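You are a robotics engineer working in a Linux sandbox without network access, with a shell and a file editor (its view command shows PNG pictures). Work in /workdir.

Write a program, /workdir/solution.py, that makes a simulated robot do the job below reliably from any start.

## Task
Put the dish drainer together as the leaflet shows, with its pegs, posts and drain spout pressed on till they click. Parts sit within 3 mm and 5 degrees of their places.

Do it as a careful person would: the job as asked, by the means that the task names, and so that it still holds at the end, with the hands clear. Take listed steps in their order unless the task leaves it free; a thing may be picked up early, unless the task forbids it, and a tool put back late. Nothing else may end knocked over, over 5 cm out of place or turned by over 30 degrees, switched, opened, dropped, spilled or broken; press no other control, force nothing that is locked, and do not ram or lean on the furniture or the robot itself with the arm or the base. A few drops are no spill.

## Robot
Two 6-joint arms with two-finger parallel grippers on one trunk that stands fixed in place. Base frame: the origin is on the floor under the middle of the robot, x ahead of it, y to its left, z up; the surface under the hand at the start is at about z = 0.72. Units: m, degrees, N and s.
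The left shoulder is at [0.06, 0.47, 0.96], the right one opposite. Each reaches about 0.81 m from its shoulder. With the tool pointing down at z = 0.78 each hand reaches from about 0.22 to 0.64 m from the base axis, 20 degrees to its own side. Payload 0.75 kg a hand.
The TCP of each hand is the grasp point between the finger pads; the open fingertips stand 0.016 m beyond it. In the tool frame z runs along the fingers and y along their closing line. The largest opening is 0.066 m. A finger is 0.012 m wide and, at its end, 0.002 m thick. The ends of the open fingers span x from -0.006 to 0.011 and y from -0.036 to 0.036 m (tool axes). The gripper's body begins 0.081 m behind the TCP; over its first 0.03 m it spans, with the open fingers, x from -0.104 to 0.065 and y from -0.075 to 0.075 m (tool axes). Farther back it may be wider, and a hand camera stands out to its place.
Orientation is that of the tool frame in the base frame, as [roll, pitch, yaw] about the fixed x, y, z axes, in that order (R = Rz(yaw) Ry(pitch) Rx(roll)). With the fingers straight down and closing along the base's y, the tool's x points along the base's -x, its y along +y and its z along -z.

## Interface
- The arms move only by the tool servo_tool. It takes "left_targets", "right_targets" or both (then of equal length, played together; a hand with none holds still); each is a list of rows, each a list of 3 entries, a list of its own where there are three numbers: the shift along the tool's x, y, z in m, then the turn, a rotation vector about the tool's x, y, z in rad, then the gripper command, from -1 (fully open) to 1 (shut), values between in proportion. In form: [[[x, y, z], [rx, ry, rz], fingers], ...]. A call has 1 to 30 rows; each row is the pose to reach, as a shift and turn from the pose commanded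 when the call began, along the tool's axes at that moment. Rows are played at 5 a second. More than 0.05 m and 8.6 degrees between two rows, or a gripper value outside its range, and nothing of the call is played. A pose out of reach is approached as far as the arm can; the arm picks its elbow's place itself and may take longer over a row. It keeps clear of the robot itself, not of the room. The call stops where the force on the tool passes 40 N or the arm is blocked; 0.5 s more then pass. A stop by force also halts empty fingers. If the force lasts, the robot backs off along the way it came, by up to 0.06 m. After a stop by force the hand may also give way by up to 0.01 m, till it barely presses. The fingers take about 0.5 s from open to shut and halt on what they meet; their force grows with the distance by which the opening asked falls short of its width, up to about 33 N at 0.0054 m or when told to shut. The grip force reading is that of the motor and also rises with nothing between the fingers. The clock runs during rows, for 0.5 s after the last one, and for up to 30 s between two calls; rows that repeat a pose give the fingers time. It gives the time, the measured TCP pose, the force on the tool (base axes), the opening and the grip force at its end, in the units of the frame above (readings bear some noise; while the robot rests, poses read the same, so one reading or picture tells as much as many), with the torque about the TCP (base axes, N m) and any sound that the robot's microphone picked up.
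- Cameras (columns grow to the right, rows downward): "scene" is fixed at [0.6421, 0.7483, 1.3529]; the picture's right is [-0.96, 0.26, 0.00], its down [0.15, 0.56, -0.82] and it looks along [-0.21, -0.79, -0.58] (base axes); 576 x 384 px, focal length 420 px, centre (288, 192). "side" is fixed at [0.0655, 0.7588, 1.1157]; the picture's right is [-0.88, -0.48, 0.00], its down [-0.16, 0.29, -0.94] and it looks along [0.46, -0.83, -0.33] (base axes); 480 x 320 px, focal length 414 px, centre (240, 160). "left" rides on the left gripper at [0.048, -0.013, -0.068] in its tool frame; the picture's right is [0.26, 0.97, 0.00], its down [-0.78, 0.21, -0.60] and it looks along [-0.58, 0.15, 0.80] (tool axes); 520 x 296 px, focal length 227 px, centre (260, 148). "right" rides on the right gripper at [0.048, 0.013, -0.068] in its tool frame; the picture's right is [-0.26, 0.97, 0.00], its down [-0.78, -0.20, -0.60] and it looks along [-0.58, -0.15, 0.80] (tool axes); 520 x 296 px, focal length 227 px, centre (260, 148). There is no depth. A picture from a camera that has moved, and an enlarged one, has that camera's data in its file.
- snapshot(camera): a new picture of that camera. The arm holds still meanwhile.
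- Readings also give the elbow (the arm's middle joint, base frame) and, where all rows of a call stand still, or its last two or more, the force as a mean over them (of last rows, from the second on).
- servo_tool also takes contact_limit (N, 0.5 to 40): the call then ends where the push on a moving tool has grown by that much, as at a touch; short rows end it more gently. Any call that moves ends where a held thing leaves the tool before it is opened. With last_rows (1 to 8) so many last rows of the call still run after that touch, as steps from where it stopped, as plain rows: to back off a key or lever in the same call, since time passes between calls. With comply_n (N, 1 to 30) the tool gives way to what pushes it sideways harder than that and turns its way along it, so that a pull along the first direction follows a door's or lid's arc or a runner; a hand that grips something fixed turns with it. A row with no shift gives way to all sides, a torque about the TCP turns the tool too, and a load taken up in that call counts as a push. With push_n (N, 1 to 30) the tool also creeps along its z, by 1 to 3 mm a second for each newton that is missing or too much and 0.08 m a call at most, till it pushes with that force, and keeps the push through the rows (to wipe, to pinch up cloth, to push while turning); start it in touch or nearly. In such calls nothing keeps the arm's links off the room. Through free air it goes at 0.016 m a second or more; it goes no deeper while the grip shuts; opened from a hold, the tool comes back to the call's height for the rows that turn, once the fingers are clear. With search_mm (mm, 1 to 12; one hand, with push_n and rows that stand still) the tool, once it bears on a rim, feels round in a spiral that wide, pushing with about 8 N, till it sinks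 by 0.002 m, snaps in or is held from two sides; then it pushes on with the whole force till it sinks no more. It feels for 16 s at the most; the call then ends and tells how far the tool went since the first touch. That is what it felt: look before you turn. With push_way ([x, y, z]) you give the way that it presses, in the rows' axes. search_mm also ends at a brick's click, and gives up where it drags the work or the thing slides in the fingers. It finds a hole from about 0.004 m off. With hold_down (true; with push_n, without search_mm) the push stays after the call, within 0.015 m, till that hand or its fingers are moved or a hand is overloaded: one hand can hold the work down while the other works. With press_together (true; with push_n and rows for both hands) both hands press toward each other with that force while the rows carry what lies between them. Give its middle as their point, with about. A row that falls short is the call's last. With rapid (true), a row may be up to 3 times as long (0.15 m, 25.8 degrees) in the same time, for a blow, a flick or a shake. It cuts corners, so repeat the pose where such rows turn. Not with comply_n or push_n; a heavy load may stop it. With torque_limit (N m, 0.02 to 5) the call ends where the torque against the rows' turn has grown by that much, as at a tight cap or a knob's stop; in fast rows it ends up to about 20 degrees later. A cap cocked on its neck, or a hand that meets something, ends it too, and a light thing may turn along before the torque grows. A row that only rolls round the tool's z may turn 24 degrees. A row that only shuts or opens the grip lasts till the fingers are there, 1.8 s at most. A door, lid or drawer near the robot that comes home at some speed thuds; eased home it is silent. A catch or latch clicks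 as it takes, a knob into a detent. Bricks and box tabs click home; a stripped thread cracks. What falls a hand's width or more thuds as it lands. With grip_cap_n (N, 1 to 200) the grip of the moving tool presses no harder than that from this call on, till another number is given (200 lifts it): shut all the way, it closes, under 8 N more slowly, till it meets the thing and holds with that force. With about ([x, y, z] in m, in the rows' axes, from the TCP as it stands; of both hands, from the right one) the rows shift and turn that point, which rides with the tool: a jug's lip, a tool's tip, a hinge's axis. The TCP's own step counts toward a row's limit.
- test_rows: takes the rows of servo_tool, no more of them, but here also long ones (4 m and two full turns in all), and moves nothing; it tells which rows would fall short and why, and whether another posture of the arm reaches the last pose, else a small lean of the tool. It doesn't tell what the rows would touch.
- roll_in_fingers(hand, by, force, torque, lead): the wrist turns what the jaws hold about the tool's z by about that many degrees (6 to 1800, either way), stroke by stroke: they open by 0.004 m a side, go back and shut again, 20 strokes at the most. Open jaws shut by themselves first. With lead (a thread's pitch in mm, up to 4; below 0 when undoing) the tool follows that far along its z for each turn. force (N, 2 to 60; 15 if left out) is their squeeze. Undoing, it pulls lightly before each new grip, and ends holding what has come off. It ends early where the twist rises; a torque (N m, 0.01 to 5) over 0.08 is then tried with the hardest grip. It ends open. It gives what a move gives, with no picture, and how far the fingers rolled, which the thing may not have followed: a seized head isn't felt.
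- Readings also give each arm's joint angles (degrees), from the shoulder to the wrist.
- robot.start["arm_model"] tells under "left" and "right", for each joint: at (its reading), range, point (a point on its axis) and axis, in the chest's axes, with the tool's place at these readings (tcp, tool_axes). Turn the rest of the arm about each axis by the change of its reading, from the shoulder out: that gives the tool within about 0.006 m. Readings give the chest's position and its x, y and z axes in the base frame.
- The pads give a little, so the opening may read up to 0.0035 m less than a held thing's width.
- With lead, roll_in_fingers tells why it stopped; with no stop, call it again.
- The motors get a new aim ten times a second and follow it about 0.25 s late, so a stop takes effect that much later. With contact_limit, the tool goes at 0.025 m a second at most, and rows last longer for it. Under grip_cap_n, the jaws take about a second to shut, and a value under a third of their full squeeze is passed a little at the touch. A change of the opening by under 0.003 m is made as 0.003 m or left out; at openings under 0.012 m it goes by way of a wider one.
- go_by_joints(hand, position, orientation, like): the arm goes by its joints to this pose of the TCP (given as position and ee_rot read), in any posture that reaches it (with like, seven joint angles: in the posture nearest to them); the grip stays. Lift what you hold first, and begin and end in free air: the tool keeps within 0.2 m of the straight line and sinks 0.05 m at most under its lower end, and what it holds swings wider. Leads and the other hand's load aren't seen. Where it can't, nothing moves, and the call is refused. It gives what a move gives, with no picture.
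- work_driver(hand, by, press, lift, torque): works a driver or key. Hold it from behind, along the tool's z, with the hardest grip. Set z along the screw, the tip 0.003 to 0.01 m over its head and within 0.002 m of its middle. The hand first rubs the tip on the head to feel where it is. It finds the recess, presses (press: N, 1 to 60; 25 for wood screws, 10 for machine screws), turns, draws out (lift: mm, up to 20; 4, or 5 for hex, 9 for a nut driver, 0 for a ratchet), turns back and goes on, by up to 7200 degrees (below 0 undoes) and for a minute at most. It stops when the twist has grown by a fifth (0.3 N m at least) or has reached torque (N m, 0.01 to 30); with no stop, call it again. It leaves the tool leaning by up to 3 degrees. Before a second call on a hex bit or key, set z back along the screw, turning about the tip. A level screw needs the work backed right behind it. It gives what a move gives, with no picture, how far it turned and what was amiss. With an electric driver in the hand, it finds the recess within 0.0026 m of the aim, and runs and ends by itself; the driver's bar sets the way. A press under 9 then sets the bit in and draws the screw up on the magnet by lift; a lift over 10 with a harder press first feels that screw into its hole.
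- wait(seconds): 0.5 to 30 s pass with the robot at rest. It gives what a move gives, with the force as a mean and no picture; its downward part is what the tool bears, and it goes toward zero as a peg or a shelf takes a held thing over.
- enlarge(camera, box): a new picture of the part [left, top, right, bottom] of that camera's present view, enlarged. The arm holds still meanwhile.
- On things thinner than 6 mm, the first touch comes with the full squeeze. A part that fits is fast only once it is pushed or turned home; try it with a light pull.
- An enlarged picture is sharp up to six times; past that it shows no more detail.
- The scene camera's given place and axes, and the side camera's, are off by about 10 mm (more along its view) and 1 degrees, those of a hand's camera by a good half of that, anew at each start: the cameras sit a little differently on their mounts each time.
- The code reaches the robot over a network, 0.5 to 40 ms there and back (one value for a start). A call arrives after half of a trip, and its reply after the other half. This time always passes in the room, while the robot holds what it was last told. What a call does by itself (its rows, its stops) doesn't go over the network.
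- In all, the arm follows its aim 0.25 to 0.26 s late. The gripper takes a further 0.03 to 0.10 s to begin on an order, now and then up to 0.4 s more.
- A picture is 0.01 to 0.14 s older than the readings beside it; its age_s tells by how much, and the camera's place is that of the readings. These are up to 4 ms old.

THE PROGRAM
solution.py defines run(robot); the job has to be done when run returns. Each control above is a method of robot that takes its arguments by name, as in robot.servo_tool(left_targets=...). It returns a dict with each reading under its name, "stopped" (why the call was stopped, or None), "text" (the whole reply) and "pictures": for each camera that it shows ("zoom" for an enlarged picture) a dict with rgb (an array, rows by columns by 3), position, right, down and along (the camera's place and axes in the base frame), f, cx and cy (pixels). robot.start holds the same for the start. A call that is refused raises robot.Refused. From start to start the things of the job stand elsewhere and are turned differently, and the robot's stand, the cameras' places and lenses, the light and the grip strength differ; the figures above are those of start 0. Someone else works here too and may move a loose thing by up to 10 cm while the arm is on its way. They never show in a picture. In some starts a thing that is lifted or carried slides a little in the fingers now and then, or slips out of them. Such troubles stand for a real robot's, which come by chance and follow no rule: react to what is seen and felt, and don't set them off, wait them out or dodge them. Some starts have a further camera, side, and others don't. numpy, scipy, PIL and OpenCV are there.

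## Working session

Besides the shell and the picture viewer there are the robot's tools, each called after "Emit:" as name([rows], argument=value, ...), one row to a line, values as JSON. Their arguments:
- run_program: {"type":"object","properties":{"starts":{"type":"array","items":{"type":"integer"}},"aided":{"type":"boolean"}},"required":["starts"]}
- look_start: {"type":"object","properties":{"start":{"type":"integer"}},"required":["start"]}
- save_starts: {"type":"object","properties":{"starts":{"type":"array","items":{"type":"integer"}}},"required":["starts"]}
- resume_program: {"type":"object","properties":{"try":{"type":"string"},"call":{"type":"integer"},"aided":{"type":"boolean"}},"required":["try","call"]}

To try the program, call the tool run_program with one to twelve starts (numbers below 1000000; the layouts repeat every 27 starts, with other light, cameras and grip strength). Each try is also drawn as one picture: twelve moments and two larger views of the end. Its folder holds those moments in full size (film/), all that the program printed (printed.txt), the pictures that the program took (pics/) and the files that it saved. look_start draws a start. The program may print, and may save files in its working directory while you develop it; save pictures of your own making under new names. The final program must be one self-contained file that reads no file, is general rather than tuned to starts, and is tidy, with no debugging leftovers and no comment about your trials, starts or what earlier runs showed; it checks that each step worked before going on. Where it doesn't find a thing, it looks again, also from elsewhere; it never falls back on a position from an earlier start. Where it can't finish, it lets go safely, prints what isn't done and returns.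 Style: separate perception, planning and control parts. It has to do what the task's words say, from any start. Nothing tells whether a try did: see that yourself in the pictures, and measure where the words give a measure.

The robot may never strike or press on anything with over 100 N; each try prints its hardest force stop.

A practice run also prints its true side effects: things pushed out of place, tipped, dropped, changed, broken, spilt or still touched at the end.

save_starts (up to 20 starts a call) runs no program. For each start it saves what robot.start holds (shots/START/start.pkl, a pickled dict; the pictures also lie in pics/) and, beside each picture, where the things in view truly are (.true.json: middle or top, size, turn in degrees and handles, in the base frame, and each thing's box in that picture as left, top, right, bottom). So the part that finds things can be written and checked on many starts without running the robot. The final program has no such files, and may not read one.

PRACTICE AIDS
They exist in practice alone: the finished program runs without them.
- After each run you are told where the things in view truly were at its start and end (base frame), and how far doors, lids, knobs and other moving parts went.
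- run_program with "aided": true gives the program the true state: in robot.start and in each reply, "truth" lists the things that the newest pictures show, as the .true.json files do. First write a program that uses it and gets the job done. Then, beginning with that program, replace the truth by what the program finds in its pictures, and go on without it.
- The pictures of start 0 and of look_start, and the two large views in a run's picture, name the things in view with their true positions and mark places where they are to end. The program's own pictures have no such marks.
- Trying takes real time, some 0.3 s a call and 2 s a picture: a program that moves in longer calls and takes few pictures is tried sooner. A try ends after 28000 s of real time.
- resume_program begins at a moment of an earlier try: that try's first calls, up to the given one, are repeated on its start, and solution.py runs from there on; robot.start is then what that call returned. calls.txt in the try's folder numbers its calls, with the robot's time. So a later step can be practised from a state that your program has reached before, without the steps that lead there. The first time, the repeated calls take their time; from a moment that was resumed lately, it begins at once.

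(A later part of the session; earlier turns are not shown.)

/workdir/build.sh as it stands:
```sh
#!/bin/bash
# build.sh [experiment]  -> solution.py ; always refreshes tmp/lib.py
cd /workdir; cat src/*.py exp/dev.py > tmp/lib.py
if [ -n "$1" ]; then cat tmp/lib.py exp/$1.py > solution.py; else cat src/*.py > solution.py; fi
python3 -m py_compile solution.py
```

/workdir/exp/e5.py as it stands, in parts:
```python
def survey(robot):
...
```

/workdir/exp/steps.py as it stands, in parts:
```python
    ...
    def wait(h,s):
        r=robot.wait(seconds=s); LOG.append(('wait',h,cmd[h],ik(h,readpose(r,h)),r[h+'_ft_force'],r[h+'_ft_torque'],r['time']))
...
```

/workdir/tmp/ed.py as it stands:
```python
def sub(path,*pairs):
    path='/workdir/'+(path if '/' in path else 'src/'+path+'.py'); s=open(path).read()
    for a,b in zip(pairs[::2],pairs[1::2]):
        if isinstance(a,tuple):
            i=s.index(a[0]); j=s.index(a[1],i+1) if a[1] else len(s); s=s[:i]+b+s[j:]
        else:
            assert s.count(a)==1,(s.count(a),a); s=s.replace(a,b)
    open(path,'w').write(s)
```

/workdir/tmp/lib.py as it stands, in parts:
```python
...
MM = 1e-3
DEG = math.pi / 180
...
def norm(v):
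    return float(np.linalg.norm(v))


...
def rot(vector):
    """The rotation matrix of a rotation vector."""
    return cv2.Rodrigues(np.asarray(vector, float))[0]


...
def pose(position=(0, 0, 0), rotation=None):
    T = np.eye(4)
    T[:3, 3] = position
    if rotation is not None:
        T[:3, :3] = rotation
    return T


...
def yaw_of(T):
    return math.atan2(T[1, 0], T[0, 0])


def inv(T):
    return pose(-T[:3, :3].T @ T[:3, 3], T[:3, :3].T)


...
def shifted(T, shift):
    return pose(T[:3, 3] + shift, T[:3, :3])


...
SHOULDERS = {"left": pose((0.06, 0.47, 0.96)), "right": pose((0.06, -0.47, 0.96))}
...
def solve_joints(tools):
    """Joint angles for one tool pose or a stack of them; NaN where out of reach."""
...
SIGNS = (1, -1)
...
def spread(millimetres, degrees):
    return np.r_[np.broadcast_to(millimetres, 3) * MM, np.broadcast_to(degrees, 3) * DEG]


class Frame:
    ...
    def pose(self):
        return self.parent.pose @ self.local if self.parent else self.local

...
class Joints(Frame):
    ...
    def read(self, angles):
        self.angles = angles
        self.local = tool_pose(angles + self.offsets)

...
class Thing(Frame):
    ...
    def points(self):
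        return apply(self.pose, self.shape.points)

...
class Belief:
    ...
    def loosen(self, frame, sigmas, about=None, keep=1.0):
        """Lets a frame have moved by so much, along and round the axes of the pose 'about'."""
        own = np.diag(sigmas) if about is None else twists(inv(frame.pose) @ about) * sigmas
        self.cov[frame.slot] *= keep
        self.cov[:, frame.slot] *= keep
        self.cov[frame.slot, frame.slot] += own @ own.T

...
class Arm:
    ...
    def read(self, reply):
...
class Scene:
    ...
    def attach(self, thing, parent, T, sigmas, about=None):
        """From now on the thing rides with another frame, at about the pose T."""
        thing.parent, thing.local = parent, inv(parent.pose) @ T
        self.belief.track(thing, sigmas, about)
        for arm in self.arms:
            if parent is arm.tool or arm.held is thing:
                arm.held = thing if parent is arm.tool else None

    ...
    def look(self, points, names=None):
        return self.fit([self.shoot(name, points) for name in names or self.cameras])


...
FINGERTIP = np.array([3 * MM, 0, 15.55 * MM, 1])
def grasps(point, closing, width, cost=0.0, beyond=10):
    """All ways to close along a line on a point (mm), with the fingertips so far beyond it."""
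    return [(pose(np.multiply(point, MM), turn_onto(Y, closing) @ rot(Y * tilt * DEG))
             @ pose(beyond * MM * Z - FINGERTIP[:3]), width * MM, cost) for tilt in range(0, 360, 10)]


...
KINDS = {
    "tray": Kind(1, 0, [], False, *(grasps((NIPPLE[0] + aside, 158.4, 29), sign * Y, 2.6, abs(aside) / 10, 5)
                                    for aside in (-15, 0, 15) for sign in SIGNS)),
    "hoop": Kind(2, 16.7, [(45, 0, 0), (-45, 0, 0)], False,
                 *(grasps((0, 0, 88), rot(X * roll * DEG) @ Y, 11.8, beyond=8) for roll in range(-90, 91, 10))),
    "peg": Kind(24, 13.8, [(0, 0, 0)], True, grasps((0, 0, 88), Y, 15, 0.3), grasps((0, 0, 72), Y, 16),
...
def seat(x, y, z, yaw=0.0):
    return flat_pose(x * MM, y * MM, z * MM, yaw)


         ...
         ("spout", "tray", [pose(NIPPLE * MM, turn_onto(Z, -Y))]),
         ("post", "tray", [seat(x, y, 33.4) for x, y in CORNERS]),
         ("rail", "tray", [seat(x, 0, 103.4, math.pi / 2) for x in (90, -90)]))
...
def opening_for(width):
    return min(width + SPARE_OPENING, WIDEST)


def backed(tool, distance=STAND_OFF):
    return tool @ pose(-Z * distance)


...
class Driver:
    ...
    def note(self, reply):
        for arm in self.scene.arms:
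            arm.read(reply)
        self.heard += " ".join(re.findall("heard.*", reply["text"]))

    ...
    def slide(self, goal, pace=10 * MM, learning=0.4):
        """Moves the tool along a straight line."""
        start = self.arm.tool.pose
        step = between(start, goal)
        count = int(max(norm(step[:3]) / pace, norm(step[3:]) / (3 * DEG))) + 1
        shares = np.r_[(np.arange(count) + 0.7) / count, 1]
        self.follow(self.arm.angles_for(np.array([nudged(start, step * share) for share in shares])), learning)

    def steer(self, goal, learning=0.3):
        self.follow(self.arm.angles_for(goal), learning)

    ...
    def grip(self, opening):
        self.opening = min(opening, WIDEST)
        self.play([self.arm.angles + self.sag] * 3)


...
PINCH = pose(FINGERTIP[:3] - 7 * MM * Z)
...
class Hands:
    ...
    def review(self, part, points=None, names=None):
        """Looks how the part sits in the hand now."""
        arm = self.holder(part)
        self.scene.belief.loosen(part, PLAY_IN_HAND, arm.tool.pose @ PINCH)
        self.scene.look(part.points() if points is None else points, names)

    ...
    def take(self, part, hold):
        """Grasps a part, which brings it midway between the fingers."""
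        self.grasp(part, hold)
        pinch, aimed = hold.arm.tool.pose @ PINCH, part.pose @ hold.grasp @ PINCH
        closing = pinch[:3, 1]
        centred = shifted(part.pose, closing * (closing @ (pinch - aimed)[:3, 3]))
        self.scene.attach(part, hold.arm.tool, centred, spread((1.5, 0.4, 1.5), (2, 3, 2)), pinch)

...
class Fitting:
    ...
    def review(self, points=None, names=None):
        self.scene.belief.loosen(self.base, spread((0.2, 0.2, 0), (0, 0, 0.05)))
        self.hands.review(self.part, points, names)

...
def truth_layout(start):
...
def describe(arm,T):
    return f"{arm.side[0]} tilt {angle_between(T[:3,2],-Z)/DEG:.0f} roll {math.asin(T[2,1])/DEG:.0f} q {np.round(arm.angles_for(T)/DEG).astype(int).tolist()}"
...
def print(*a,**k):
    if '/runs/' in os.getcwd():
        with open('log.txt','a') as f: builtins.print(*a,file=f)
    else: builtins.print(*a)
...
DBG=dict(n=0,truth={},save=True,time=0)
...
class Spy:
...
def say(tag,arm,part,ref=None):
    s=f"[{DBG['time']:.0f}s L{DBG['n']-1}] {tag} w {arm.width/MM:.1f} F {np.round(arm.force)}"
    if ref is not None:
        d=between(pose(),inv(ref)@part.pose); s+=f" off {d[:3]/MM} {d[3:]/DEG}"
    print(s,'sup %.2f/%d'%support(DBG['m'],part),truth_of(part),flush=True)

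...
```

```bash
cd /workdir && cut -c1-230 runs/019_start9/log.txt | grep -v " aim \| peck \| sink "
```

```text
===== 9 spout r tilt 33 roll 0 q [11, 61, 58, 5, 30, -12] at [-4, 0, 32] -> r tilt 33 roll -15 q [31, 30, 122, 92, 21, -154]
[64s L7] LIFTED w 15.8 F [ 7.  1. -5.] off [-32.71  -2.18  -2.31] [ 0.24  0.53 -0.35] sup 0.79/202 truth-est [-0.03  0.62  2.21] tilt 93 yaw -120.0
[92s L10] seen w 15.8 F [-4. -3.  3.] off [-0.33 -0.2   7.13] [ 0.02 -0.82  0.39] sup 0.62/134 truth-est [ 0.07 -0.2  -0.21] tilt 89 yaw 177.0
[96s L11] sunk w 15.8 F [ 2. -2.  2.] off [-0.35  0.78  0.94] [0.43 0.83 0.14] sup 0.61/142 truth-est [-0.32  0.21  0.32] tilt 91 yaw -176.0
[115s L14] press 9 [441.31   0.27] 0.1 [1.2 2.7 4.3] w 15.8 F [ -3. -10.   5.] off [-0.6   0.71 -0.72] [ 0.48 -0.22  0.08] sup 0.60/57 truth-est [ 0.07 -0.07  0.55] tilt 90 yaw 180.0
[116s L15] press 13 [441.25   1.2 ] 0.3 [2.9 3.7 5.7] w 15.8 F [ -3. -12.   4.] off [-0.25  0.24  0.78] [ 0.18 -0.28  0.11] sup 0.64/57 truth-est [-0.31  0.66 -0.05] tilt 90 yaw 180.0
[118s L16] press 17 [442.23   0.94] -0.1 [-0.1 11.4  4.8] w 15.8 F [ -5. -17.   1.] off [-0.71  0.71  0.99] [-0.94  1.46  0.09] sup 0.65/55 truth-est [ 0.16  0.78 -0.01] tilt 90 yaw -179.0
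   TEXT ['heard: snap']
[119s L17] press 21 [441.79   0.79] -1.0 [ 0.8 13.   6.9] w 15.8 F [  5. -16.  -7.] off [-0.09  4.16  0.73] [-0.62  1.18 -0.07] sup 0.66/55 truth-est [-0.06  1.08  0.61] tilt 90 yaw 178.0
[129s L18] relaxed w 15.8 F [-7. -3.  4.] off [-0.1   0.07 -0.06] [-0.09 -0.16  0.19] sup 0.68/47 truth-est [-0.18 -0.51  0.06] tilt 90 yaw -180.0
[133s L19] RELEASED w 28.8 F [ 3.  3. -5.] off [-0.2   0.21 -0.04] [ 0.01 -0.11  0.1 ] sup 0.65/130 truth-est [-0.26 -0.49 -0.08] tilt 90 yaw 180.0
===== 10 post r tilt 30 roll 0 q [36, 56, 56, -29, 83, 116] at [0, -1, 58] >> r tilt 50 roll -0 q [39, 19, 100, 61, 45, -95] | l tilt 50 roll 0 q [-50, 34, 83, -53, 38, 79] at [0, 2, 23] -> l tilt 70 roll 0 q [-56, 63, 68, 84, 74,
[169s L22] LIFTED w 14.4 F [ 0.  0. -4.] off [-2.24 -1.84 32.35] [-0.77  0.27  0.07] sup 0.75/163 truth-est [-0.07 -0.14  1.03] tilt 0 yaw -90.0
[202s L26] PASSED w 14.4 F [0. 0. 1.] off [-0.52  1.51  1.26] [0.51 0.59 0.34] sup 0.69/178 truth-est [-0.78 -0.13  1.57] tilt 19 yaw 74.0
[227s L29] seen w 14.4 F [-4.  6.  4.] off [-0.25 -0.38 11.35] [ 0.16  0.08 -0.1 ] sup 0.76/177 truth-est [-0.51 -0.    0.25] tilt 0 yaw -165.0
[232s L30] sunk w 14.4 F [-2.  0.  8.] off [0.36 0.23 1.89] [0.23 0.17 0.17] sup 0.75/263 truth-est [-0.18  0.48  0.74] tilt 0 yaw -165.0
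[233s L31] press 9 [440.68   3.1 ] -0.1 [-2.4 -1.3  1. ] w 14.4 F [ 4. -7.  5.] off [0.02 0.15 1.84] [ 0.25 -0.23  0.14] sup 0.71/135 truth-est [-0.03 -0.03  0.87] tilt 0 yaw -165.0
[234s L32] press 13 [440.79   3.05] -0.2 [-2.6 -0.4  0. ] w 14.4 F [ 2. -2. 12.] off [-0.41 -0.23  1.82] [-0.09 -0.42  0.3 ] sup 0.68/135 truth-est [-0.92 -0.48  1.01] tilt 1 yaw -165.0
   TEXT ['heard: snap']
[235s L33] press 17 [440.84   2.95] -0.2 [-1.6 -1.1  1. ] w 14.4 F [-2.  5. 20.] off [-0.56  0.21  0.65] [ 0.2  -0.07  0.5 ] sup 0.68/134 truth-est [-0.21 -0.34  1.18] tilt 0 yaw -164.0
[236s L33] relaxed w 14.4 F [ 2. -5.  0.] off [-0.06 -0.04  0.87] [0.24 0.15 0.09] sup 0.68/134 truth-est [-0.1   0.39  0.96] tilt 0 yaw -165.0
[240s L34] RELEASED w 27.6 F [ 6. -8. -7.] off [-0.21 -0.2   0.9 ] [0.02 0.01 0.12] sup 0.77/301 truth-est [0.13 0.04 0.93] tilt 0 yaw -164.0
===== 11 post r tilt 30 roll 0 q [29, 61, 46, -23, 96, 134] at [0, -1, 58] -> r tilt 30 roll 0 q [65, 62, 39, -4, 51, 4]
[268s L37] LIFTED w 14.4 F [-0. -1. -4.] off [ 0.43 -0.02 34.15] [ 0.11 -0.43  0.13] sup 0.71/165 truth-est [-0.25 -0.31  1.05] tilt 1 yaw -90.0
[291s L40] seen w 14.4 F [-2. -7.  2.] off [-0.12 -0.31 11.24] [-0.02  0.03 -0.02] sup 0.83/172 truth-est [-0.21  0.45  0.29] tilt 0 yaw 75.0
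[296s L41] sunk w 14.4 F [-2. -3.  9.] off [-0.04 -0.13  2.  ] [1.   0.01 0.1 ] sup 0.75/260 truth-est [-0.01  0.07  0.54] tilt 1 yaw 74.0
[297s L42] press 9 [440.33   2.8 ] -0.1 [-0.2 -4.1 -1.2] w 14.4 F [ 4. 10.  3.] off [0.09 0.22 1.99] [-0.41 -0.08  0.  ] sup 0.67/125 truth-est [-0.51  0.51  0.55] tilt 0 yaw 74.0
[298s L43] press 13 [440.32   2.78] -0.1 [ 0.1 -3.2 -0.9] w 14.4 F [-3. -7. 14.] off [0.06 0.22 1.81] [-0.07  0.11  0.11] sup 0.69/125 truth-est [-0.46  0.24  0.75] tilt 0 yaw 74.0
[299s L44] press 17 [440.32   2.79] -0.1 [ 0.  -2.7 -2.2] w 14.4 F [-2. -6. 17.] off [0.06 0.15 1.74] [-0.06  0.09  0.17] sup 0.67/125 truth-est [-0.49  0.17  0.84] tilt 0 yaw 74.0
[300s L45] press 21 [440.33   2.76] -0.1 [ 0.1 -3.6 -2.8] w 14.4 F [ 4.  8. 20.] off [0.1  0.21 1.66] [-0.03  0.04  0.09] sup 0.68/125 truth-est [-0.49  0.23  0.94] tilt 0 yaw 74.0
   TEXT ['heard: snap']
[301s L46] press 25 [440.29   2.71] -0.1 [-0.2 -4.  -1.5] w 14.4 F [ 8. 16. 22.] off [-0.32 -0.23  0.69] [-0.39  0.05 -0.02] sup 0.67/125 truth-est [-0.87  0.24  0.93] tilt 0 yaw 74.0
[303s L46] relaxed w 14.4 F [ -6. -14.  -0.] off [1.36 1.59 0.53] [ 0.22 -0.16  0.06] sup 0.67/125 truth-est [-0.05  0.16  1.09] tilt 0 yaw 74.0
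[306s L47] RELEASED w 27.6 F [ 7. 14. -2.] off [0.34 1.07 0.73] [0.03 0.02 0.15] sup 0.79/302 truth-est [-0.85  0.65  0.87] tilt 0 yaw 74.0
===== 12 post r tilt 10 roll 0 q [12, 39, 85, 10, 55, -72] at [0, 0, 58] -> r tilt 10 roll -0 q [36, 49, 60, -5, 64, 20]
[324s L50] LIFTED w 14.4 F [-0. -0. -4.] off [-4.96 -1.   31.07] [-0.21  0.78 -0.09] sup 0.73/201 truth-est [ 0.01 -0.15  2.07] tilt 1 yaw -90.0
[342s L53] seen w 14.4 F [-3. -1.  2.] off [-0.35 -0.4  11.38] [-0.22  0.07 -0.  ] sup 0.78/158 truth-est [-0.05  0.22  0.51] tilt 0 yaw -150.0
[348s L54] sunk w 14.4 F [-2. -2.  7.] off [0.   0.56 2.  ] [ 0.53 -0.14 -0.01] sup 0.75/218 truth-est [0.03 0.   0.89] tilt 0 yaw -150.0
[349s L55] press 9 [440.05   2.42] 0.3 [0.4 0.7 1.8] w 14.4 F [-6. -4.  9.] off [0.05 0.39 1.85] [ 0.28 -0.16 -0.05] sup 0.68/134 truth-est [-0.01 -0.04  1.04] tilt 0 yaw -150.0
[350s L56] press 13 [440.13   2.44] 0.3 [-1.   1.3  1.5] w 14.4 F [-6. -3. 13.] off [0.11 0.05 1.87] [ 0.21 -0.21 -0.06] sup 0.71/134 truth-est [0.16 0.1  1.03] tilt 0 yaw -150.0
[350s L57] press 17 [440.15   2.43] 0.3 [-0.3  0.   1.8] w 14.4 F [-5. -4. 17.] off [0.11 0.01 1.74] [-0.04  0.07  0.  ] sup 0.70/134 truth-est [-0.07  0.24  1.16] tilt 0 yaw -150.0
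[351s L58] press 21 [440.11   2.4 ] 0.2 [-0.8  1.2  1.3] w 14.4 F [ 9.  4. 16.] off [ 0.08 -0.16  1.78] [ 0.05  0.14 -0.  ] sup 0.65/134 truth-est [-0.76  0.45  1.12] tilt 0 yaw -150.0
   TEXT ['heard: snap']
[352s L59] press 25 [440.13   2.41] 0.2 [-0.6  0.5  1.6] w 14.4 F [-3. -4. 23.] off [-0.06  0.05  0.97] [0.16 0.05 0.03] sup 0.69/134 truth-est [0.22 0.2  0.93] tilt 0 yaw -150.0
[353s L59] relaxed w 14.4 F [-4. -4.  2.] off [-0.44  0.16  0.75] [-0.05  0.05  0.03] sup 0.69/134 truth-est [ 0.19 -0.26  1.15] tilt 0 yaw -150.0
[357s L60] RELEASED w 27.6 F [12.  8. -1.] off [0.06 0.11 0.8 ] [ 0.11 -0.    0.11] sup 0.78/279 truth-est [0.01 0.25 1.1 ] tilt 0 yaw -150.0
===== 13 post r tilt 0 roll -0 q [9, 40, 83, -2, 60, 7] at [0, 0, 58] -> r tilt 0 roll -0 q [48, 30, 96, -1, 57, 45]
[370s L63] LIFTED w 14.4 F [-0.  0. -4.] off [-3.61 -0.07 33.2 ] [ 0.1   0.07 -0.  ] sup 0.75/162 truth-est [0.29 0.12 1.11] tilt 0 yaw -90.0
[389s L66] seen w 14.4 F [-1. -1. 11.] off [ 0.3   1.22 14.93] [-0.    0.04 -0.03] sup 0.81/155 truth-est [-0.33  0.33  0.72] tilt 0 yaw -71.0
[395s L68] seen w 14.4 F [-3. -4.  1.] off [-0.25 -0.27 11.32] [ 0.07 -0.02  0.06] sup 0.79/158 truth-est [-0.73 -0.05  0.33] tilt 0 yaw -71.0
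[400s L69] sunk w 14.4 F [-2. -2. 11.] off [0.5  0.21 1.85] [ 0.08 -0.2  -0.01] sup 0.78/227 truth-est [-0.35  0.51  0.8 ] tilt 0 yaw -71.0
[401s L70] press 9 [439.94   1.92] 0.4 [ 0.8 -3.5 -1.7] w 14.4 F [-2. -3.  9.] off [0.33 0.3  1.89] [ 0.09 -0.16 -0.05] sup 0.77/139 truth-est [-0.32  0.48  0.76] tilt 0 yaw -71.0
[402s L71] press 13 [439.96   1.88] 0.4 [ 0.3 -3.4 -1.6] w 14.4 F [-3. -3. 14.] off [0.16 0.19 1.72] [ 0.11 -0.   -0.13] sup 0.78/139 truth-est [-0.3   0.65  0.93] tilt 0 yaw -71.0
[403s L72] press 17 [439.94   1.9 ] 0.4 [ 1.4 -3.7 -0.3] w 14.4 F [ 3.  3. 16.] off [0.11 0.12 1.68] [ 0.1  -0.02 -0.08] sup 0.77/139 truth-est [-0.24  0.7   0.96] tilt 0 yaw -71.0
[404s L73] press 21 [439.95   1.83] 0.4 [ 0.  -2.6 -1.4] w 14.4 F [ 0. -2. 19.] off [0.02 0.04 1.69] [ 0.04 -0.   -0.07] sup 0.77/139 truth-est [-0.2   0.84  0.95] tilt 0 yaw -71.0
[404s L74] press 25 [439.96   1.81] 0.4 [ 0.5 -2.7 -2. ] w 14.4 F [ 1.  0. 21.] off [-0.12  0.07  1.69] [ 0.05 -0.01  0.08] sup 0.77/139 truth-est [-0.07  0.83  0.94] tilt 0 yaw -71.0
   TEXT ['heard: snap']
[405s L75] press 29 [439.99   1.72] 0.5 [ 1.2 -2.1 -1.3] w 14.4 F [ 1.  1. 24.] off [0.23 0.08 0.63] [ 0.21 -0.06  0.07] sup 0.77/139 truth-est [-0.45  1.05  1.  ] tilt 0 yaw -71.0
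[406s L75] relaxed w 14.4 F [-3. -3.  1.] off [0.03 0.26 0.44] [ 0.18  0.04 -0.01] sup 0.77/139 truth-est [-0.32  0.85  1.19] tilt 0 yaw -71.0
[410s L76] RELEASED w 27.6 F [ 0.  0. -4.] off [0.01 0.24 0.76] [ 0.05 -0.02 -0.14] sup 0.79/292 truth-est [-0.08  0.62  0.85] tilt 0 yaw -71.0
===== 14 rail None
===== 15 rail l tilt 0 roll 0 q [-66, 51, 73, 5, 57, 20] at [0, 0, 11] -> l tilt 0 roll -0 q [-60, 49, 54, 5, 77, 29]
[439s L79] LIFTED w 19.0 F [ 3. -6. -4.] off [ 0.07  1.32 31.57] [ 1.01 -0.34 -0.12] sup 0.80/202 truth-est [-0.24  0.58  0.39] tilt 0 yaw -87.0
[459s L82] seen w 19.0 F [-6.  8. -0.] off [-0.51  0.37  9.83] [ 0.44 -0.14 -0.18] sup 0.72/391 truth-est [-0.32  0.01  0.66] tilt 2 yaw -90.0
[465s L83] sunk w 19.0 F [-2.  3.  6.] off [-0.11  0.3   0.93] [ 0.15 -0.05 -0.06] sup 0.69/434 truth-est [-0.3   0.32  0.58] tilt 2 yaw -90.0
[466s L83] relaxed w 19.0 F [ 0. -3.  1.] off [-0.5  -0.3   0.98] [-0.14  0.04 -0.14] sup 0.69/434 truth-est [-0.72  0.94  0.53] tilt 2 yaw -90.0
[470s L84] RELEASED w 32.0 F [ 0. -1. -4.] off [-0.33 -0.38  0.65] [ 0.92 -0.02 -0.02] sup 0.72/441 truth-est [-0.53  1.06  0.86] tilt 0 yaw -90.0
```

View /workdir/runs/019_start9/film.png

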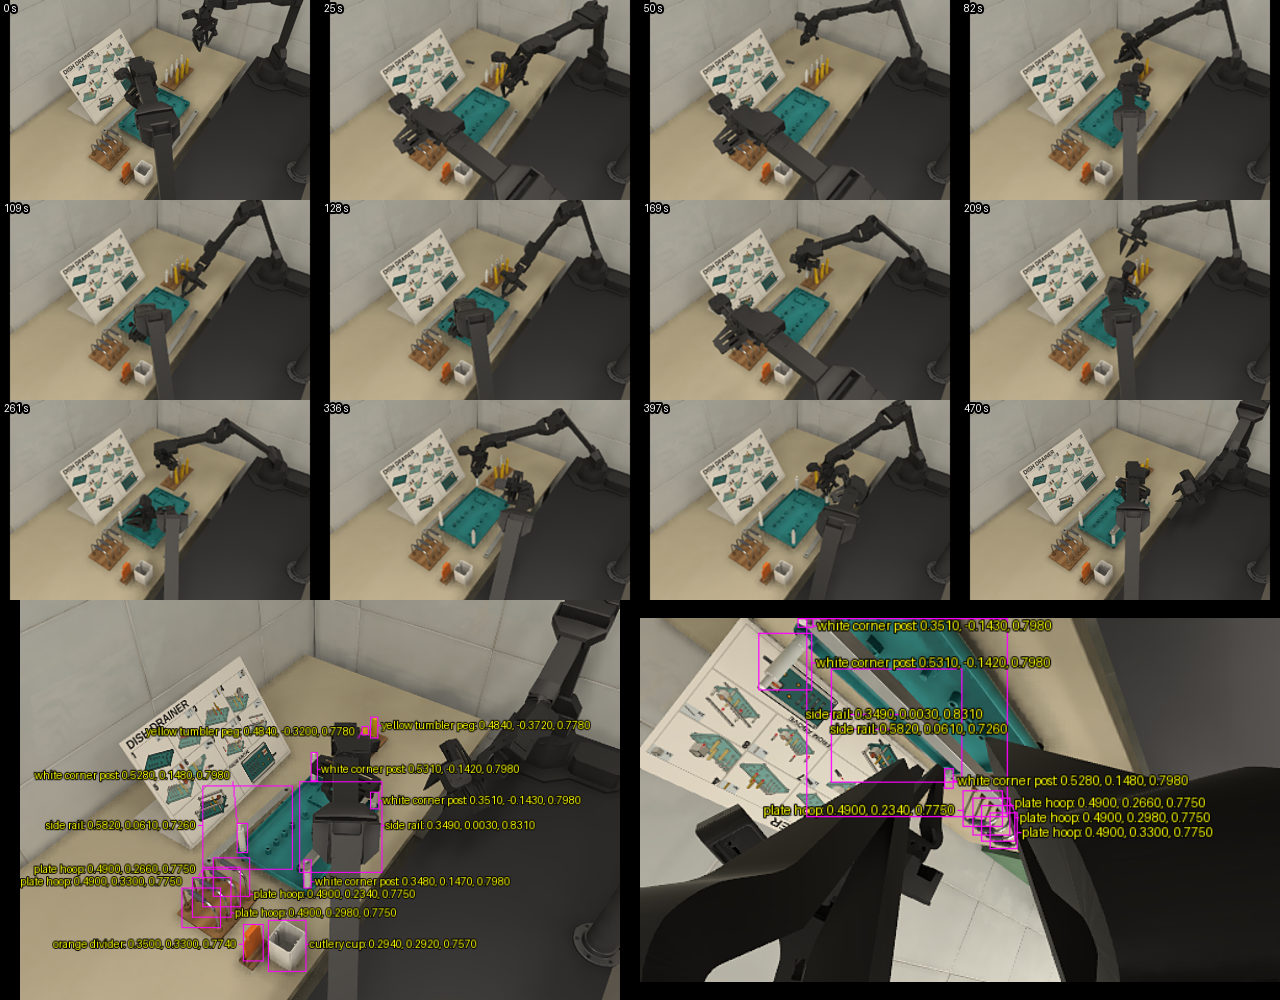

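```bash
cd /workdir
cd tmp && python3 - <<'E'
from ed import *
sub('j_parts','seat(x, y, 33.4)','seat(x, y, 34.2)','103.4','104.1')
import pickle,numpy as np
np.set_printoptions(precision=1,suppress=True)
last=None
for n in range(85):
    pics,things=pickle.load(open(f'../runs/019_start9/look{n:03d}.pkl','rb'))
    T=max((T for k,T in things if k=='peg'),key=lambda T:T[1,3])
    p=(T@[0,0,.05,1])[:3]*1000
    if last is None or np.linalg.norm(p-last)>1: print(n,p); last=p
E
cat > ../exp/e7.py <<'E'
exec(open('/workdir/exp/e5.py').read().split('def run')[0])
def run(robot):
    robot=Spy(robot); DBG['truth']=robot.start['truth']
    sc,H,done,first=survey(robot); P=H.planner; L,R=sc.arms
    near,far=sorted((t for t in sc.things if t.kind=='rail'),key=lambda t:t.pose[0,3])
    K=KINDS['rail']; c0=K.costs
    try:
      for part,along in ((near,40),(near,80),(near,120),(far,120)):
        a=np.abs((K.grasps@FINGERTIP-5*MM*K.grasps[:,:,2])[:,0])/MM
        K.costs=np.where(abs(a-along)<3,c0,np.inf)
        hold=P.hold(R,part); print('=====',along,hold and describe(R,part.pose@hold.grasp))
        if not hold: continue
        p0=part.pose; D=H.drivers[R]
        H.take(part,hold); T0=R.tool.pose; say('taken',R,part,p0)
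        for h in (0,5,10,15,20,30,40):
            D.steer(shifted(T0,Z*h*MM)); sc.belief.loosen(part,spread(1,(5,3,2)),R.tool.pose@PINCH); H.review(part); say(f'up {h}',R,part,p0)
        D.note(robot.wait(seconds=10)); H.review(part); say('waited',R,part,p0)
        D.slide(shifted(T0,Z*3*MM),5*MM); H.review(part); say('down',R,part,p0)
        D.grip(opening_for(hold.width)); sc.attach(part,sc.table,p0,spread((5,5,.3),(.1,.1,2))); D.slide(backed(R.tool.pose)); sc.look(part.points()); say('left',R,part,p0)
    except Exception:
        import traceback; print(traceback.format_exc())
E
cd .. && ./build.sh e7
```

```text
0 [ 484.2 -267.7  778.6]
```

Emit:
run_program(starts=[0], aided=true)

```text
start 0: the program ran to its end; ended at 146 s after 173 calls; force stops 0; side effects: none; picture: runs/020_start0/film.png
truly, at the start (base frame, m): plate hoop middle [0.54, 0.28, 0.775], turned -90.0 degrees; plate hoop middle [0.54, 0.248, 0.775], turned -90.0 degrees; plate hoop middle [0.54, 0.216, 0.775], turned -90.0 degrees; plate hoop middle [0.54, 0.184, 0.775], turned -90.0 degrees; cutlery cup middle [0.423, 0.39, 0.757], turned 16.0 degrees; orange divider middle [0.4, 0.28, 0.774], turned -90.0 degrees; side rail middle [0.341, -0.214, 0.726], turned -87.0 degrees; side rail middle [0.637, -0.077, 0.726], turned -93.0 degrees; yellow tumbler peg middle [0.534, -0.318, 0.778], turned -90.0 degrees; yellow tumbler peg middle [0.534, -0.37, 0.778], turned -90.0 degrees; yellow tumbler peg middle [0.534, -0.422, 0.778], turned -90.0 degrees; white corner post middle [0.586, -0.292, 0.772], turned -90.0 degrees; white corner post middle [0.586, -0.344, 0.772], turned -90.0 degrees; white corner post middle [0.586, -0.396, 0.772], turned -90.0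 degrees; white corner post middle [0.586, -0.448, 0.772], turned -90.0 degrees; grey drain spout middle [0.469, -0.248, 0.73], turned -5.0 degrees
truly, at the end (base frame, m): plate hoop middle [0.54, 0.28, 0.775], turned -90.0 degrees; plate hoop middle [0.54, 0.248, 0.775], turned -90.0 degrees; plate hoop middle [0.54, 0.216, 0.775], turned -90.0 degrees; plate hoop middle [0.54, 0.184, 0.775], turned -90.0 degrees; cutlery cup middle [0.423, 0.39, 0.757], turned 16.0 degrees; orange divider middle [0.4, 0.28, 0.774], turned -90.0 degrees; side rail middle [0.34, -0.213, 0.726], turned -87.0 degrees; side rail middle [0.637, -0.077, 0.726], turned -93.0 degrees; yellow tumbler peg middle [0.534, -0.318, 0.778], turned -90.0 degrees; yellow tumbler peg middle [0.534, -0.37, 0.778], turned -90.0 degrees; yellow tumbler peg middle [0.534, -0.422, 0.778], turned -90.0 degrees; white corner post middle [0.586, -0.292, 0.772], turned -90.0 degrees; white corner post middle [0.586, -0.344, 0.772], turned -90.0 degrees; white corner post middle [0.586, -0.396, 0.772], turned -90.0 degrees; white corner post middle [0.586, -0.448, 0.772], turned -90.0 degrees; grey drain spout middle [0.469, -0.248, 0.73], turned -5.0 degrees
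```

```bash
cd /workdir && cut -c1-230 runs/020_start0/log.txt
```

```text
===== 40 r tilt 0 roll 0 q [38, 29, 120, 0, 29, -55]
[60s L6] taken w 19.0 F [-1. -1.  0.] off [ 0.02 -1.49 -0.31] [ 0.04  0.02 -0.01] sup 0.71/93 truth-est [0.98 0.22 0.88] tilt 0 yaw -87.0
[61s L7] up 0 w 19.0 F [-1. -1.  0.] off [-0.05 -1.08 -0.11] [-0.04 -0.05 -0.23] sup 0.76/270 truth-est [0.55 0.13 0.68] tilt 0 yaw -87.0
[62s L8] up 5 w 19.0 F [ 5.  4. -5.] off [ 0.57 -2.1   2.57] [-0.61 -0.21 -0.27] sup 0.77/270 truth-est [0.49 0.78 1.  ] tilt 0 yaw -88.0
[62s L9] up 10 w 19.0 F [ 5.  4. -6.] off [-0.14 -1.32  9.2 ] [-0.13  0.1  -0.26] sup 0.76/272 truth-est [-0.2   0.06  0.38] tilt 0 yaw -88.0
[64s L10] up 15 w 19.0 F [ 1.  2. -6.] off [ 1.35 -3.27 12.44] [-0.61 -0.25 -0.18] sup 0.77/273 truth-est [0.62 0.6  0.13] tilt 1 yaw -87.0
[64s L11] up 20 w 19.0 F [ 0.  2. -5.] off [ 0.19 -1.78 19.24] [-0.72 -0.01 -0.2 ] sup 0.78/273 truth-est [0.17 0.4  0.34] tilt 0 yaw -87.0
[66s L12] up 30 w 19.0 F [ 0.  1. -5.] off [ 0.   -1.47 29.54] [-0.23  0.04 -0.2 ] sup 0.80/278 truth-est [-0.07  0.2   1.03] tilt 0 yaw -87.0
[66s L13] up 40 w 19.0 F [ 0. -0. -6.] off [ 0.67 -2.46 38.75] [-0.47 -0.1  -0.14] sup 0.79/278 truth-est [-0.15 -0.12  0.82] tilt 0 yaw -87.0
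[77s L14] waited w 19.0 F [ 1.  1. -5.] off [-0.43 -0.75 40.8 ] [ 0.08  0.04 -0.13] sup 0.78/280 truth-est [ 0.26 -0.28  0.77] tilt 0 yaw -87.0
[80s L15] down w 19.0 F [-2. -1.  2.] off [ 0.26 -0.98  3.48] [-0.09 -0.14 -0.03] sup 0.77/270 truth-est [0.44 0.42 0.09] tilt 0 yaw -87.0
[83s L16] left w 33.1 F [ 2.  2. -5.] off [-0.3  -0.39 -0.29] [ 0.04  0.02 -0.  ] sup 0.79/413 truth-est [-0.11 -0.15 -0.14] tilt 0 yaw -87.0
===== 80 r tilt 0 roll -0 q [51, 38, 100, 0, 40, -42]
[93s L18] taken w 19.0 F [ 2.  1. -0.] off [ 0.06 -0.18 -0.04] [ 0.   -0.01 -0.01] sup 0.74/68 truth-est [ 0.07 -0.08  0.9 ] tilt 0 yaw -87.0
[94s L19] up 0 w 19.0 F [ 0.  1. -1.] off [ 0.24 -0.12  0.1 ] [ 0.36  0.04 -0.06] sup 0.78/224 truth-est [0.04 0.1  0.76] tilt 0 yaw -87.0
[95s L20] up 5 w 19.0 F [ 2.  5. -4.] off [ 1.1  -1.04  3.66] [-0.24 -0.2  -0.08] sup 0.76/227 truth-est [-0.14 -0.02  0.19] tilt 0 yaw -87.0
[96s L21] up 10 w 19.0 F [ 4.  4. -4.] off [ 1.25 -1.13  9.09] [-0.36 -0.3  -0.04] sup 0.76/225 truth-est [-0.07  0.12  0.77] tilt 0 yaw -87.0
[97s L22] up 15 w 19.0 F [ 3.  6. -5.] off [-0.59  0.4  14.67] [ 0.02  0.34 -0.03] sup 0.77/227 truth-est [0.53 0.27 0.19] tilt 0 yaw -87.0
[98s L23] up 20 w 19.0 F [ 0.  1. -5.] off [ 0.95 -0.93 18.91] [-0.1  -0.03 -0.01] sup 0.78/228 truth-est [-0.22 -0.17  0.95] tilt 0 yaw -87.0
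[99s L24] up 30 w 19.0 F [ 2.  3. -6.] off [-0.55  0.39 29.43] [ 0.18  0.36 -0.05] sup 0.77/241 truth-est [0.57 0.32 0.42] tilt 0 yaw -87.0
[100s L25] up 40 w 19.0 F [ 2.  2. -5.] off [-0.03 -0.01 40.43] [ 0.45  0.32 -0.1 ] sup 0.76/257 truth-est [-0.02 -0.14  0.43] tilt 0 yaw -87.0
[110s L26] waited w 19.0 F [ 2.  2. -3.] off [-0.65  0.47 42.16] [ 0.54  0.52 -0.19] sup 0.76/258 truth-est [0.53 0.23 0.7 ] tilt 1 yaw -87.0
[113s L27] down w 19.0 F [-3. -3.  1.] off [ 0.42 -1.54  3.25] [-0.06  0.29 -0.33] sup 0.76/225 truth-est [0.4  0.37 0.6 ] tilt 0 yaw -88.0
[116s L28] left w 33.1 F [ 3.  2. -4.] off [ 0.26 -1.32 -0.2 ] [ 0.01 -0.01 -0.21] sup 0.77/303 truth-est [0.2  0.17 0.06] tilt 0 yaw -87.0
===== 120 r tilt 0 roll -0 q [55, 42, 92, 0, 44, -38]
[123s L30] taken w 19.0 F [-1. -3. -0.] off [ 0.08 -0.74 -0.1 ] [-0.   -0.01  0.  ] sup 0.82/53 truth-est [ 0.94 -0.72  1.16] tilt 0 yaw -87.0
[124s L31] up 0 w 19.0 F [-3. -3. -0.] off [ 0.33 -0.23  0.24] [-0.25  0.01  0.12] sup 0.78/215 truth-est [0.38 0.5  0.82] tilt 0 yaw -87.0
[125s L32] up 5 w 19.0 F [ 4.  6. -5.] off [-0.45 -0.63  2.8 ] [-0.42  0.18 -0.03] sup 0.77/218 truth-est [-0.2  -0.23  0.26] tilt 0 yaw -87.0
[126s L33] up 10 w 19.0 F [ 4.  4. -6.] off [-0.67 -0.57  8.78] [-0.3   0.21 -0.03] sup 0.77/224 truth-est [-0.23 -0.46  0.28] tilt 0 yaw -87.0
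[127s L34] up 15 w 19.0 F [ 4.  6. -6.] off [-0.71 -0.63 14.55] [-0.23  0.2  -0.03] sup 0.78/227 truth-est [-0.16 -0.49  0.51] tilt 0 yaw -87.0
[128s L35] up 20 w 19.0 F [ 5.  6. -5.] off [-1.04 -0.36 19.81] [-0.25  0.31 -0.02] sup 0.79/229 truth-est [0.59 0.18 0.24] tilt 0 yaw -87.0
[129s L36] up 30 w 19.0 F [ 4.  7. -5.] off [-0.72 -0.61 29.49] [-0.09  0.34 -0.02] sup 0.77/231 truth-est [-0.15 -0.49  1.57] tilt 0 yaw -87.0
[130s L37] up 40 w 19.0 F [ 1.  1. -5.] off [ 1.08 -0.66 39.42] [ 0.   -0.06  0.14] sup 0.76/232 truth-est [-0.16 -0.74  0.64] tilt 0 yaw -87.0
[140s L38] waited w 19.0 F [ 2.  3. -3.] off [-0.07  0.4  42.  ] [0.31 0.28 0.09] sup 0.77/235 truth-est [-0.14  0.1   1.06] tilt 0 yaw -87.0
[143s L39] down w 19.0 F [ 0. -1.  3.] off [-0.34  1.07  3.77] [0.21 0.44 0.17] sup 0.77/216 truth-est [ 0.17 -0.17  0.29] tilt 1 yaw -87.0
[146s L40] left w 33.1 F [ 3.  4. -5.] off [-0.47  0.86 -0.24] [ 0.   -0.01  0.25] sup 0.80/297 truth-est [ 0.36 -0.34  0.3 ] tilt 0 yaw -87.0
===== 120 None
```

```bash
cd /workdir
cd tmp && cat > r1.py <<'E'
from lib import *
for st in range(27):
    W=truth_layout(st); rails=sorted((T for k,T in W if k=='rail'),key=lambda T:T[0,3]); T=rails[1]
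    line=f'{st} tray {W[0][1][:2,3]} far {T[:2,3]/MM} yaw {yaw_of(T)/DEG:.0f}:'
    for smax,emin in ((66,22),(68.5,15)):
      for side in SHOULDERS:
        res=None
        for roll in range(0,60,3):
            G=[(al,p,T@pose((al*MM,0,0.006),rot(Z*f)@rot(X*s*roll*DEG)@rot(Y*(180+p)*DEG))@pose(-FINGERTIP[:3])) for al in (-148,148) for s in SIGNS for f in (0,math.pi) for p in range(-60,61,5)]
            q=solve_joints(inv(SHOULDERS[side])@np.array([g[2] for g in G]))/DEG
            ok=(q[:,1]<smax)&(q[:,2]>emin)
            if ok.any(): res=(roll,min(abs(G[i][1]) for i in np.nonzero(ok)[0])); break
        line+=f' {side[0]}{res}'
      line+=' |'
    print(line)
E
python3 r1.py
```

```text
0 tray [ 0.49 -0.05] far [637. -77.] yaw -93: l(39, 20) r(3, 20) | l(33, 20) r(0, 25) |
1 tray [0.39 0.1 ] far [528. -68.] yaw 91: l(0, 10) r(0, 0) | l(0, 10) r(0, 0) |
2 tray [ 0.49 -0.05] far [655. 109.] yaw -91: l(12, 10) rNone | l(9, 15) rNone |
3 tray [0.44 0.  ] far [597. -20.] yaw -92: l(9, 20) r(0, 20) | l(6, 20) r(0, 15) |
4 tray [ 0.44 -0.05] far [ 598. -122.] yaw -83: l(12, 40) r(0, 10) | l(9, 35) r(0, 0) |
5 tray [0.44 0.05] far [613.  49.] yaw -83: l(0, 10) r(27, 15) | l(0, 5) r(21, 25) |
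6 tray [0.39 0.05] far [537.  73.] yaw -91: l(0, 0) r(0, 15) | l(0, 0) r(0, 15) |
7 tray [ 0.49 -0.05] far [655. 166.] yaw 101: l(0, 5) rNone | l(0, 0) rNone |
8 tray [ 0.39 -0.05] far [531. -88.] yaw -92: l(0, 25) r(0, 0) | l(0, 20) r(0, 0) |
9 tray [0.44 0.  ] far [582.  61.] yaw -92: l(0, 5) r(3, 30) | l(0, 0) r(0, 30) |
10 tray [ 0.44 -0.05] far [ 591. -232.] yaw -91: lNone r(0, 0) | lNone r(0, 0) |
11 tray [0.39 0.1 ] far [ 534. -204.] yaw 92: l(24, 40) r(0, 0) | l(18, 35) r(0, 0) |
12 tray [0.44 0.05] far [591.  42.] yaw -97: l(6, 10) r(0, 20) | l(3, 15) r(0, 20) |
13 tray [0.44 0.  ] far [586. -71.] yaw -90: l(9, 30) r(0, 0) | l(6, 30) r(0, 0) |
14 tray [ 0.54 -0.05] far [ 688. -235.] yaw -88: lNone r(15, 5) | lNone r(15, 0) |
15 tray [0.44 0.05] far [597. -12.] yaw -90: l(3, 30) r(0, 30) | l(0, 30) r(0, 20) |
16 tray [ 0.49 -0.05] far [ 644. -253.] yaw -91: lNone r(0, 0) | lNone r(0, 0) |
17 tray [ 0.49 -0.05] far [ 645. -133.] yaw -90: lNone r(6, 10) | lNone r(3, 15) |
18 tray [0.49 0.05] far [642.  81.] yaw -89: l(6, 25) r(39, 25) | l(6, 15) r(33, 25) |
19 tray [ 0.44 -0.1 ] far [ 583. -119.] yaw -92: l(24, 25) r(0, 0) | l(18, 30) r(0, 0) |
20 tray [0.44 0.  ] far [577. -66.] yaw -92: l(9, 25) r(0, 0) | l(6, 25) r(0, 0) |
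21 tray [0.49 0.05] far [631.  86.] yaw -89: l(3, 20) r(33, 25) | l(0, 25) r(27, 30) |
22 tray [0.44 0.  ] far [603.  58.] yaw -81: l(0, 0) r(27, 15) | l(0, 0) r(24, 15) |
23 tray [0.54 0.1 ] far [690. 153.] yaw -83: l(9, 20) rNone | l(9, 10) rNone |
24 tray [0.44 0.  ] far [589. -18.] yaw -84: l(0, 15) r(6, 20) | l(0, 15) r(3, 20) |
25 tray [ 0.39 -0.05] far [535.   1.] yaw -91: l(0, 0) r(0, 0) | l(0, 0) r(0, 0) |
26 tray [ 0.49 -0.1 ] far [ 644. -140.] yaw -88: lNone r(6, 15) | lNone r(6, 5) |
```

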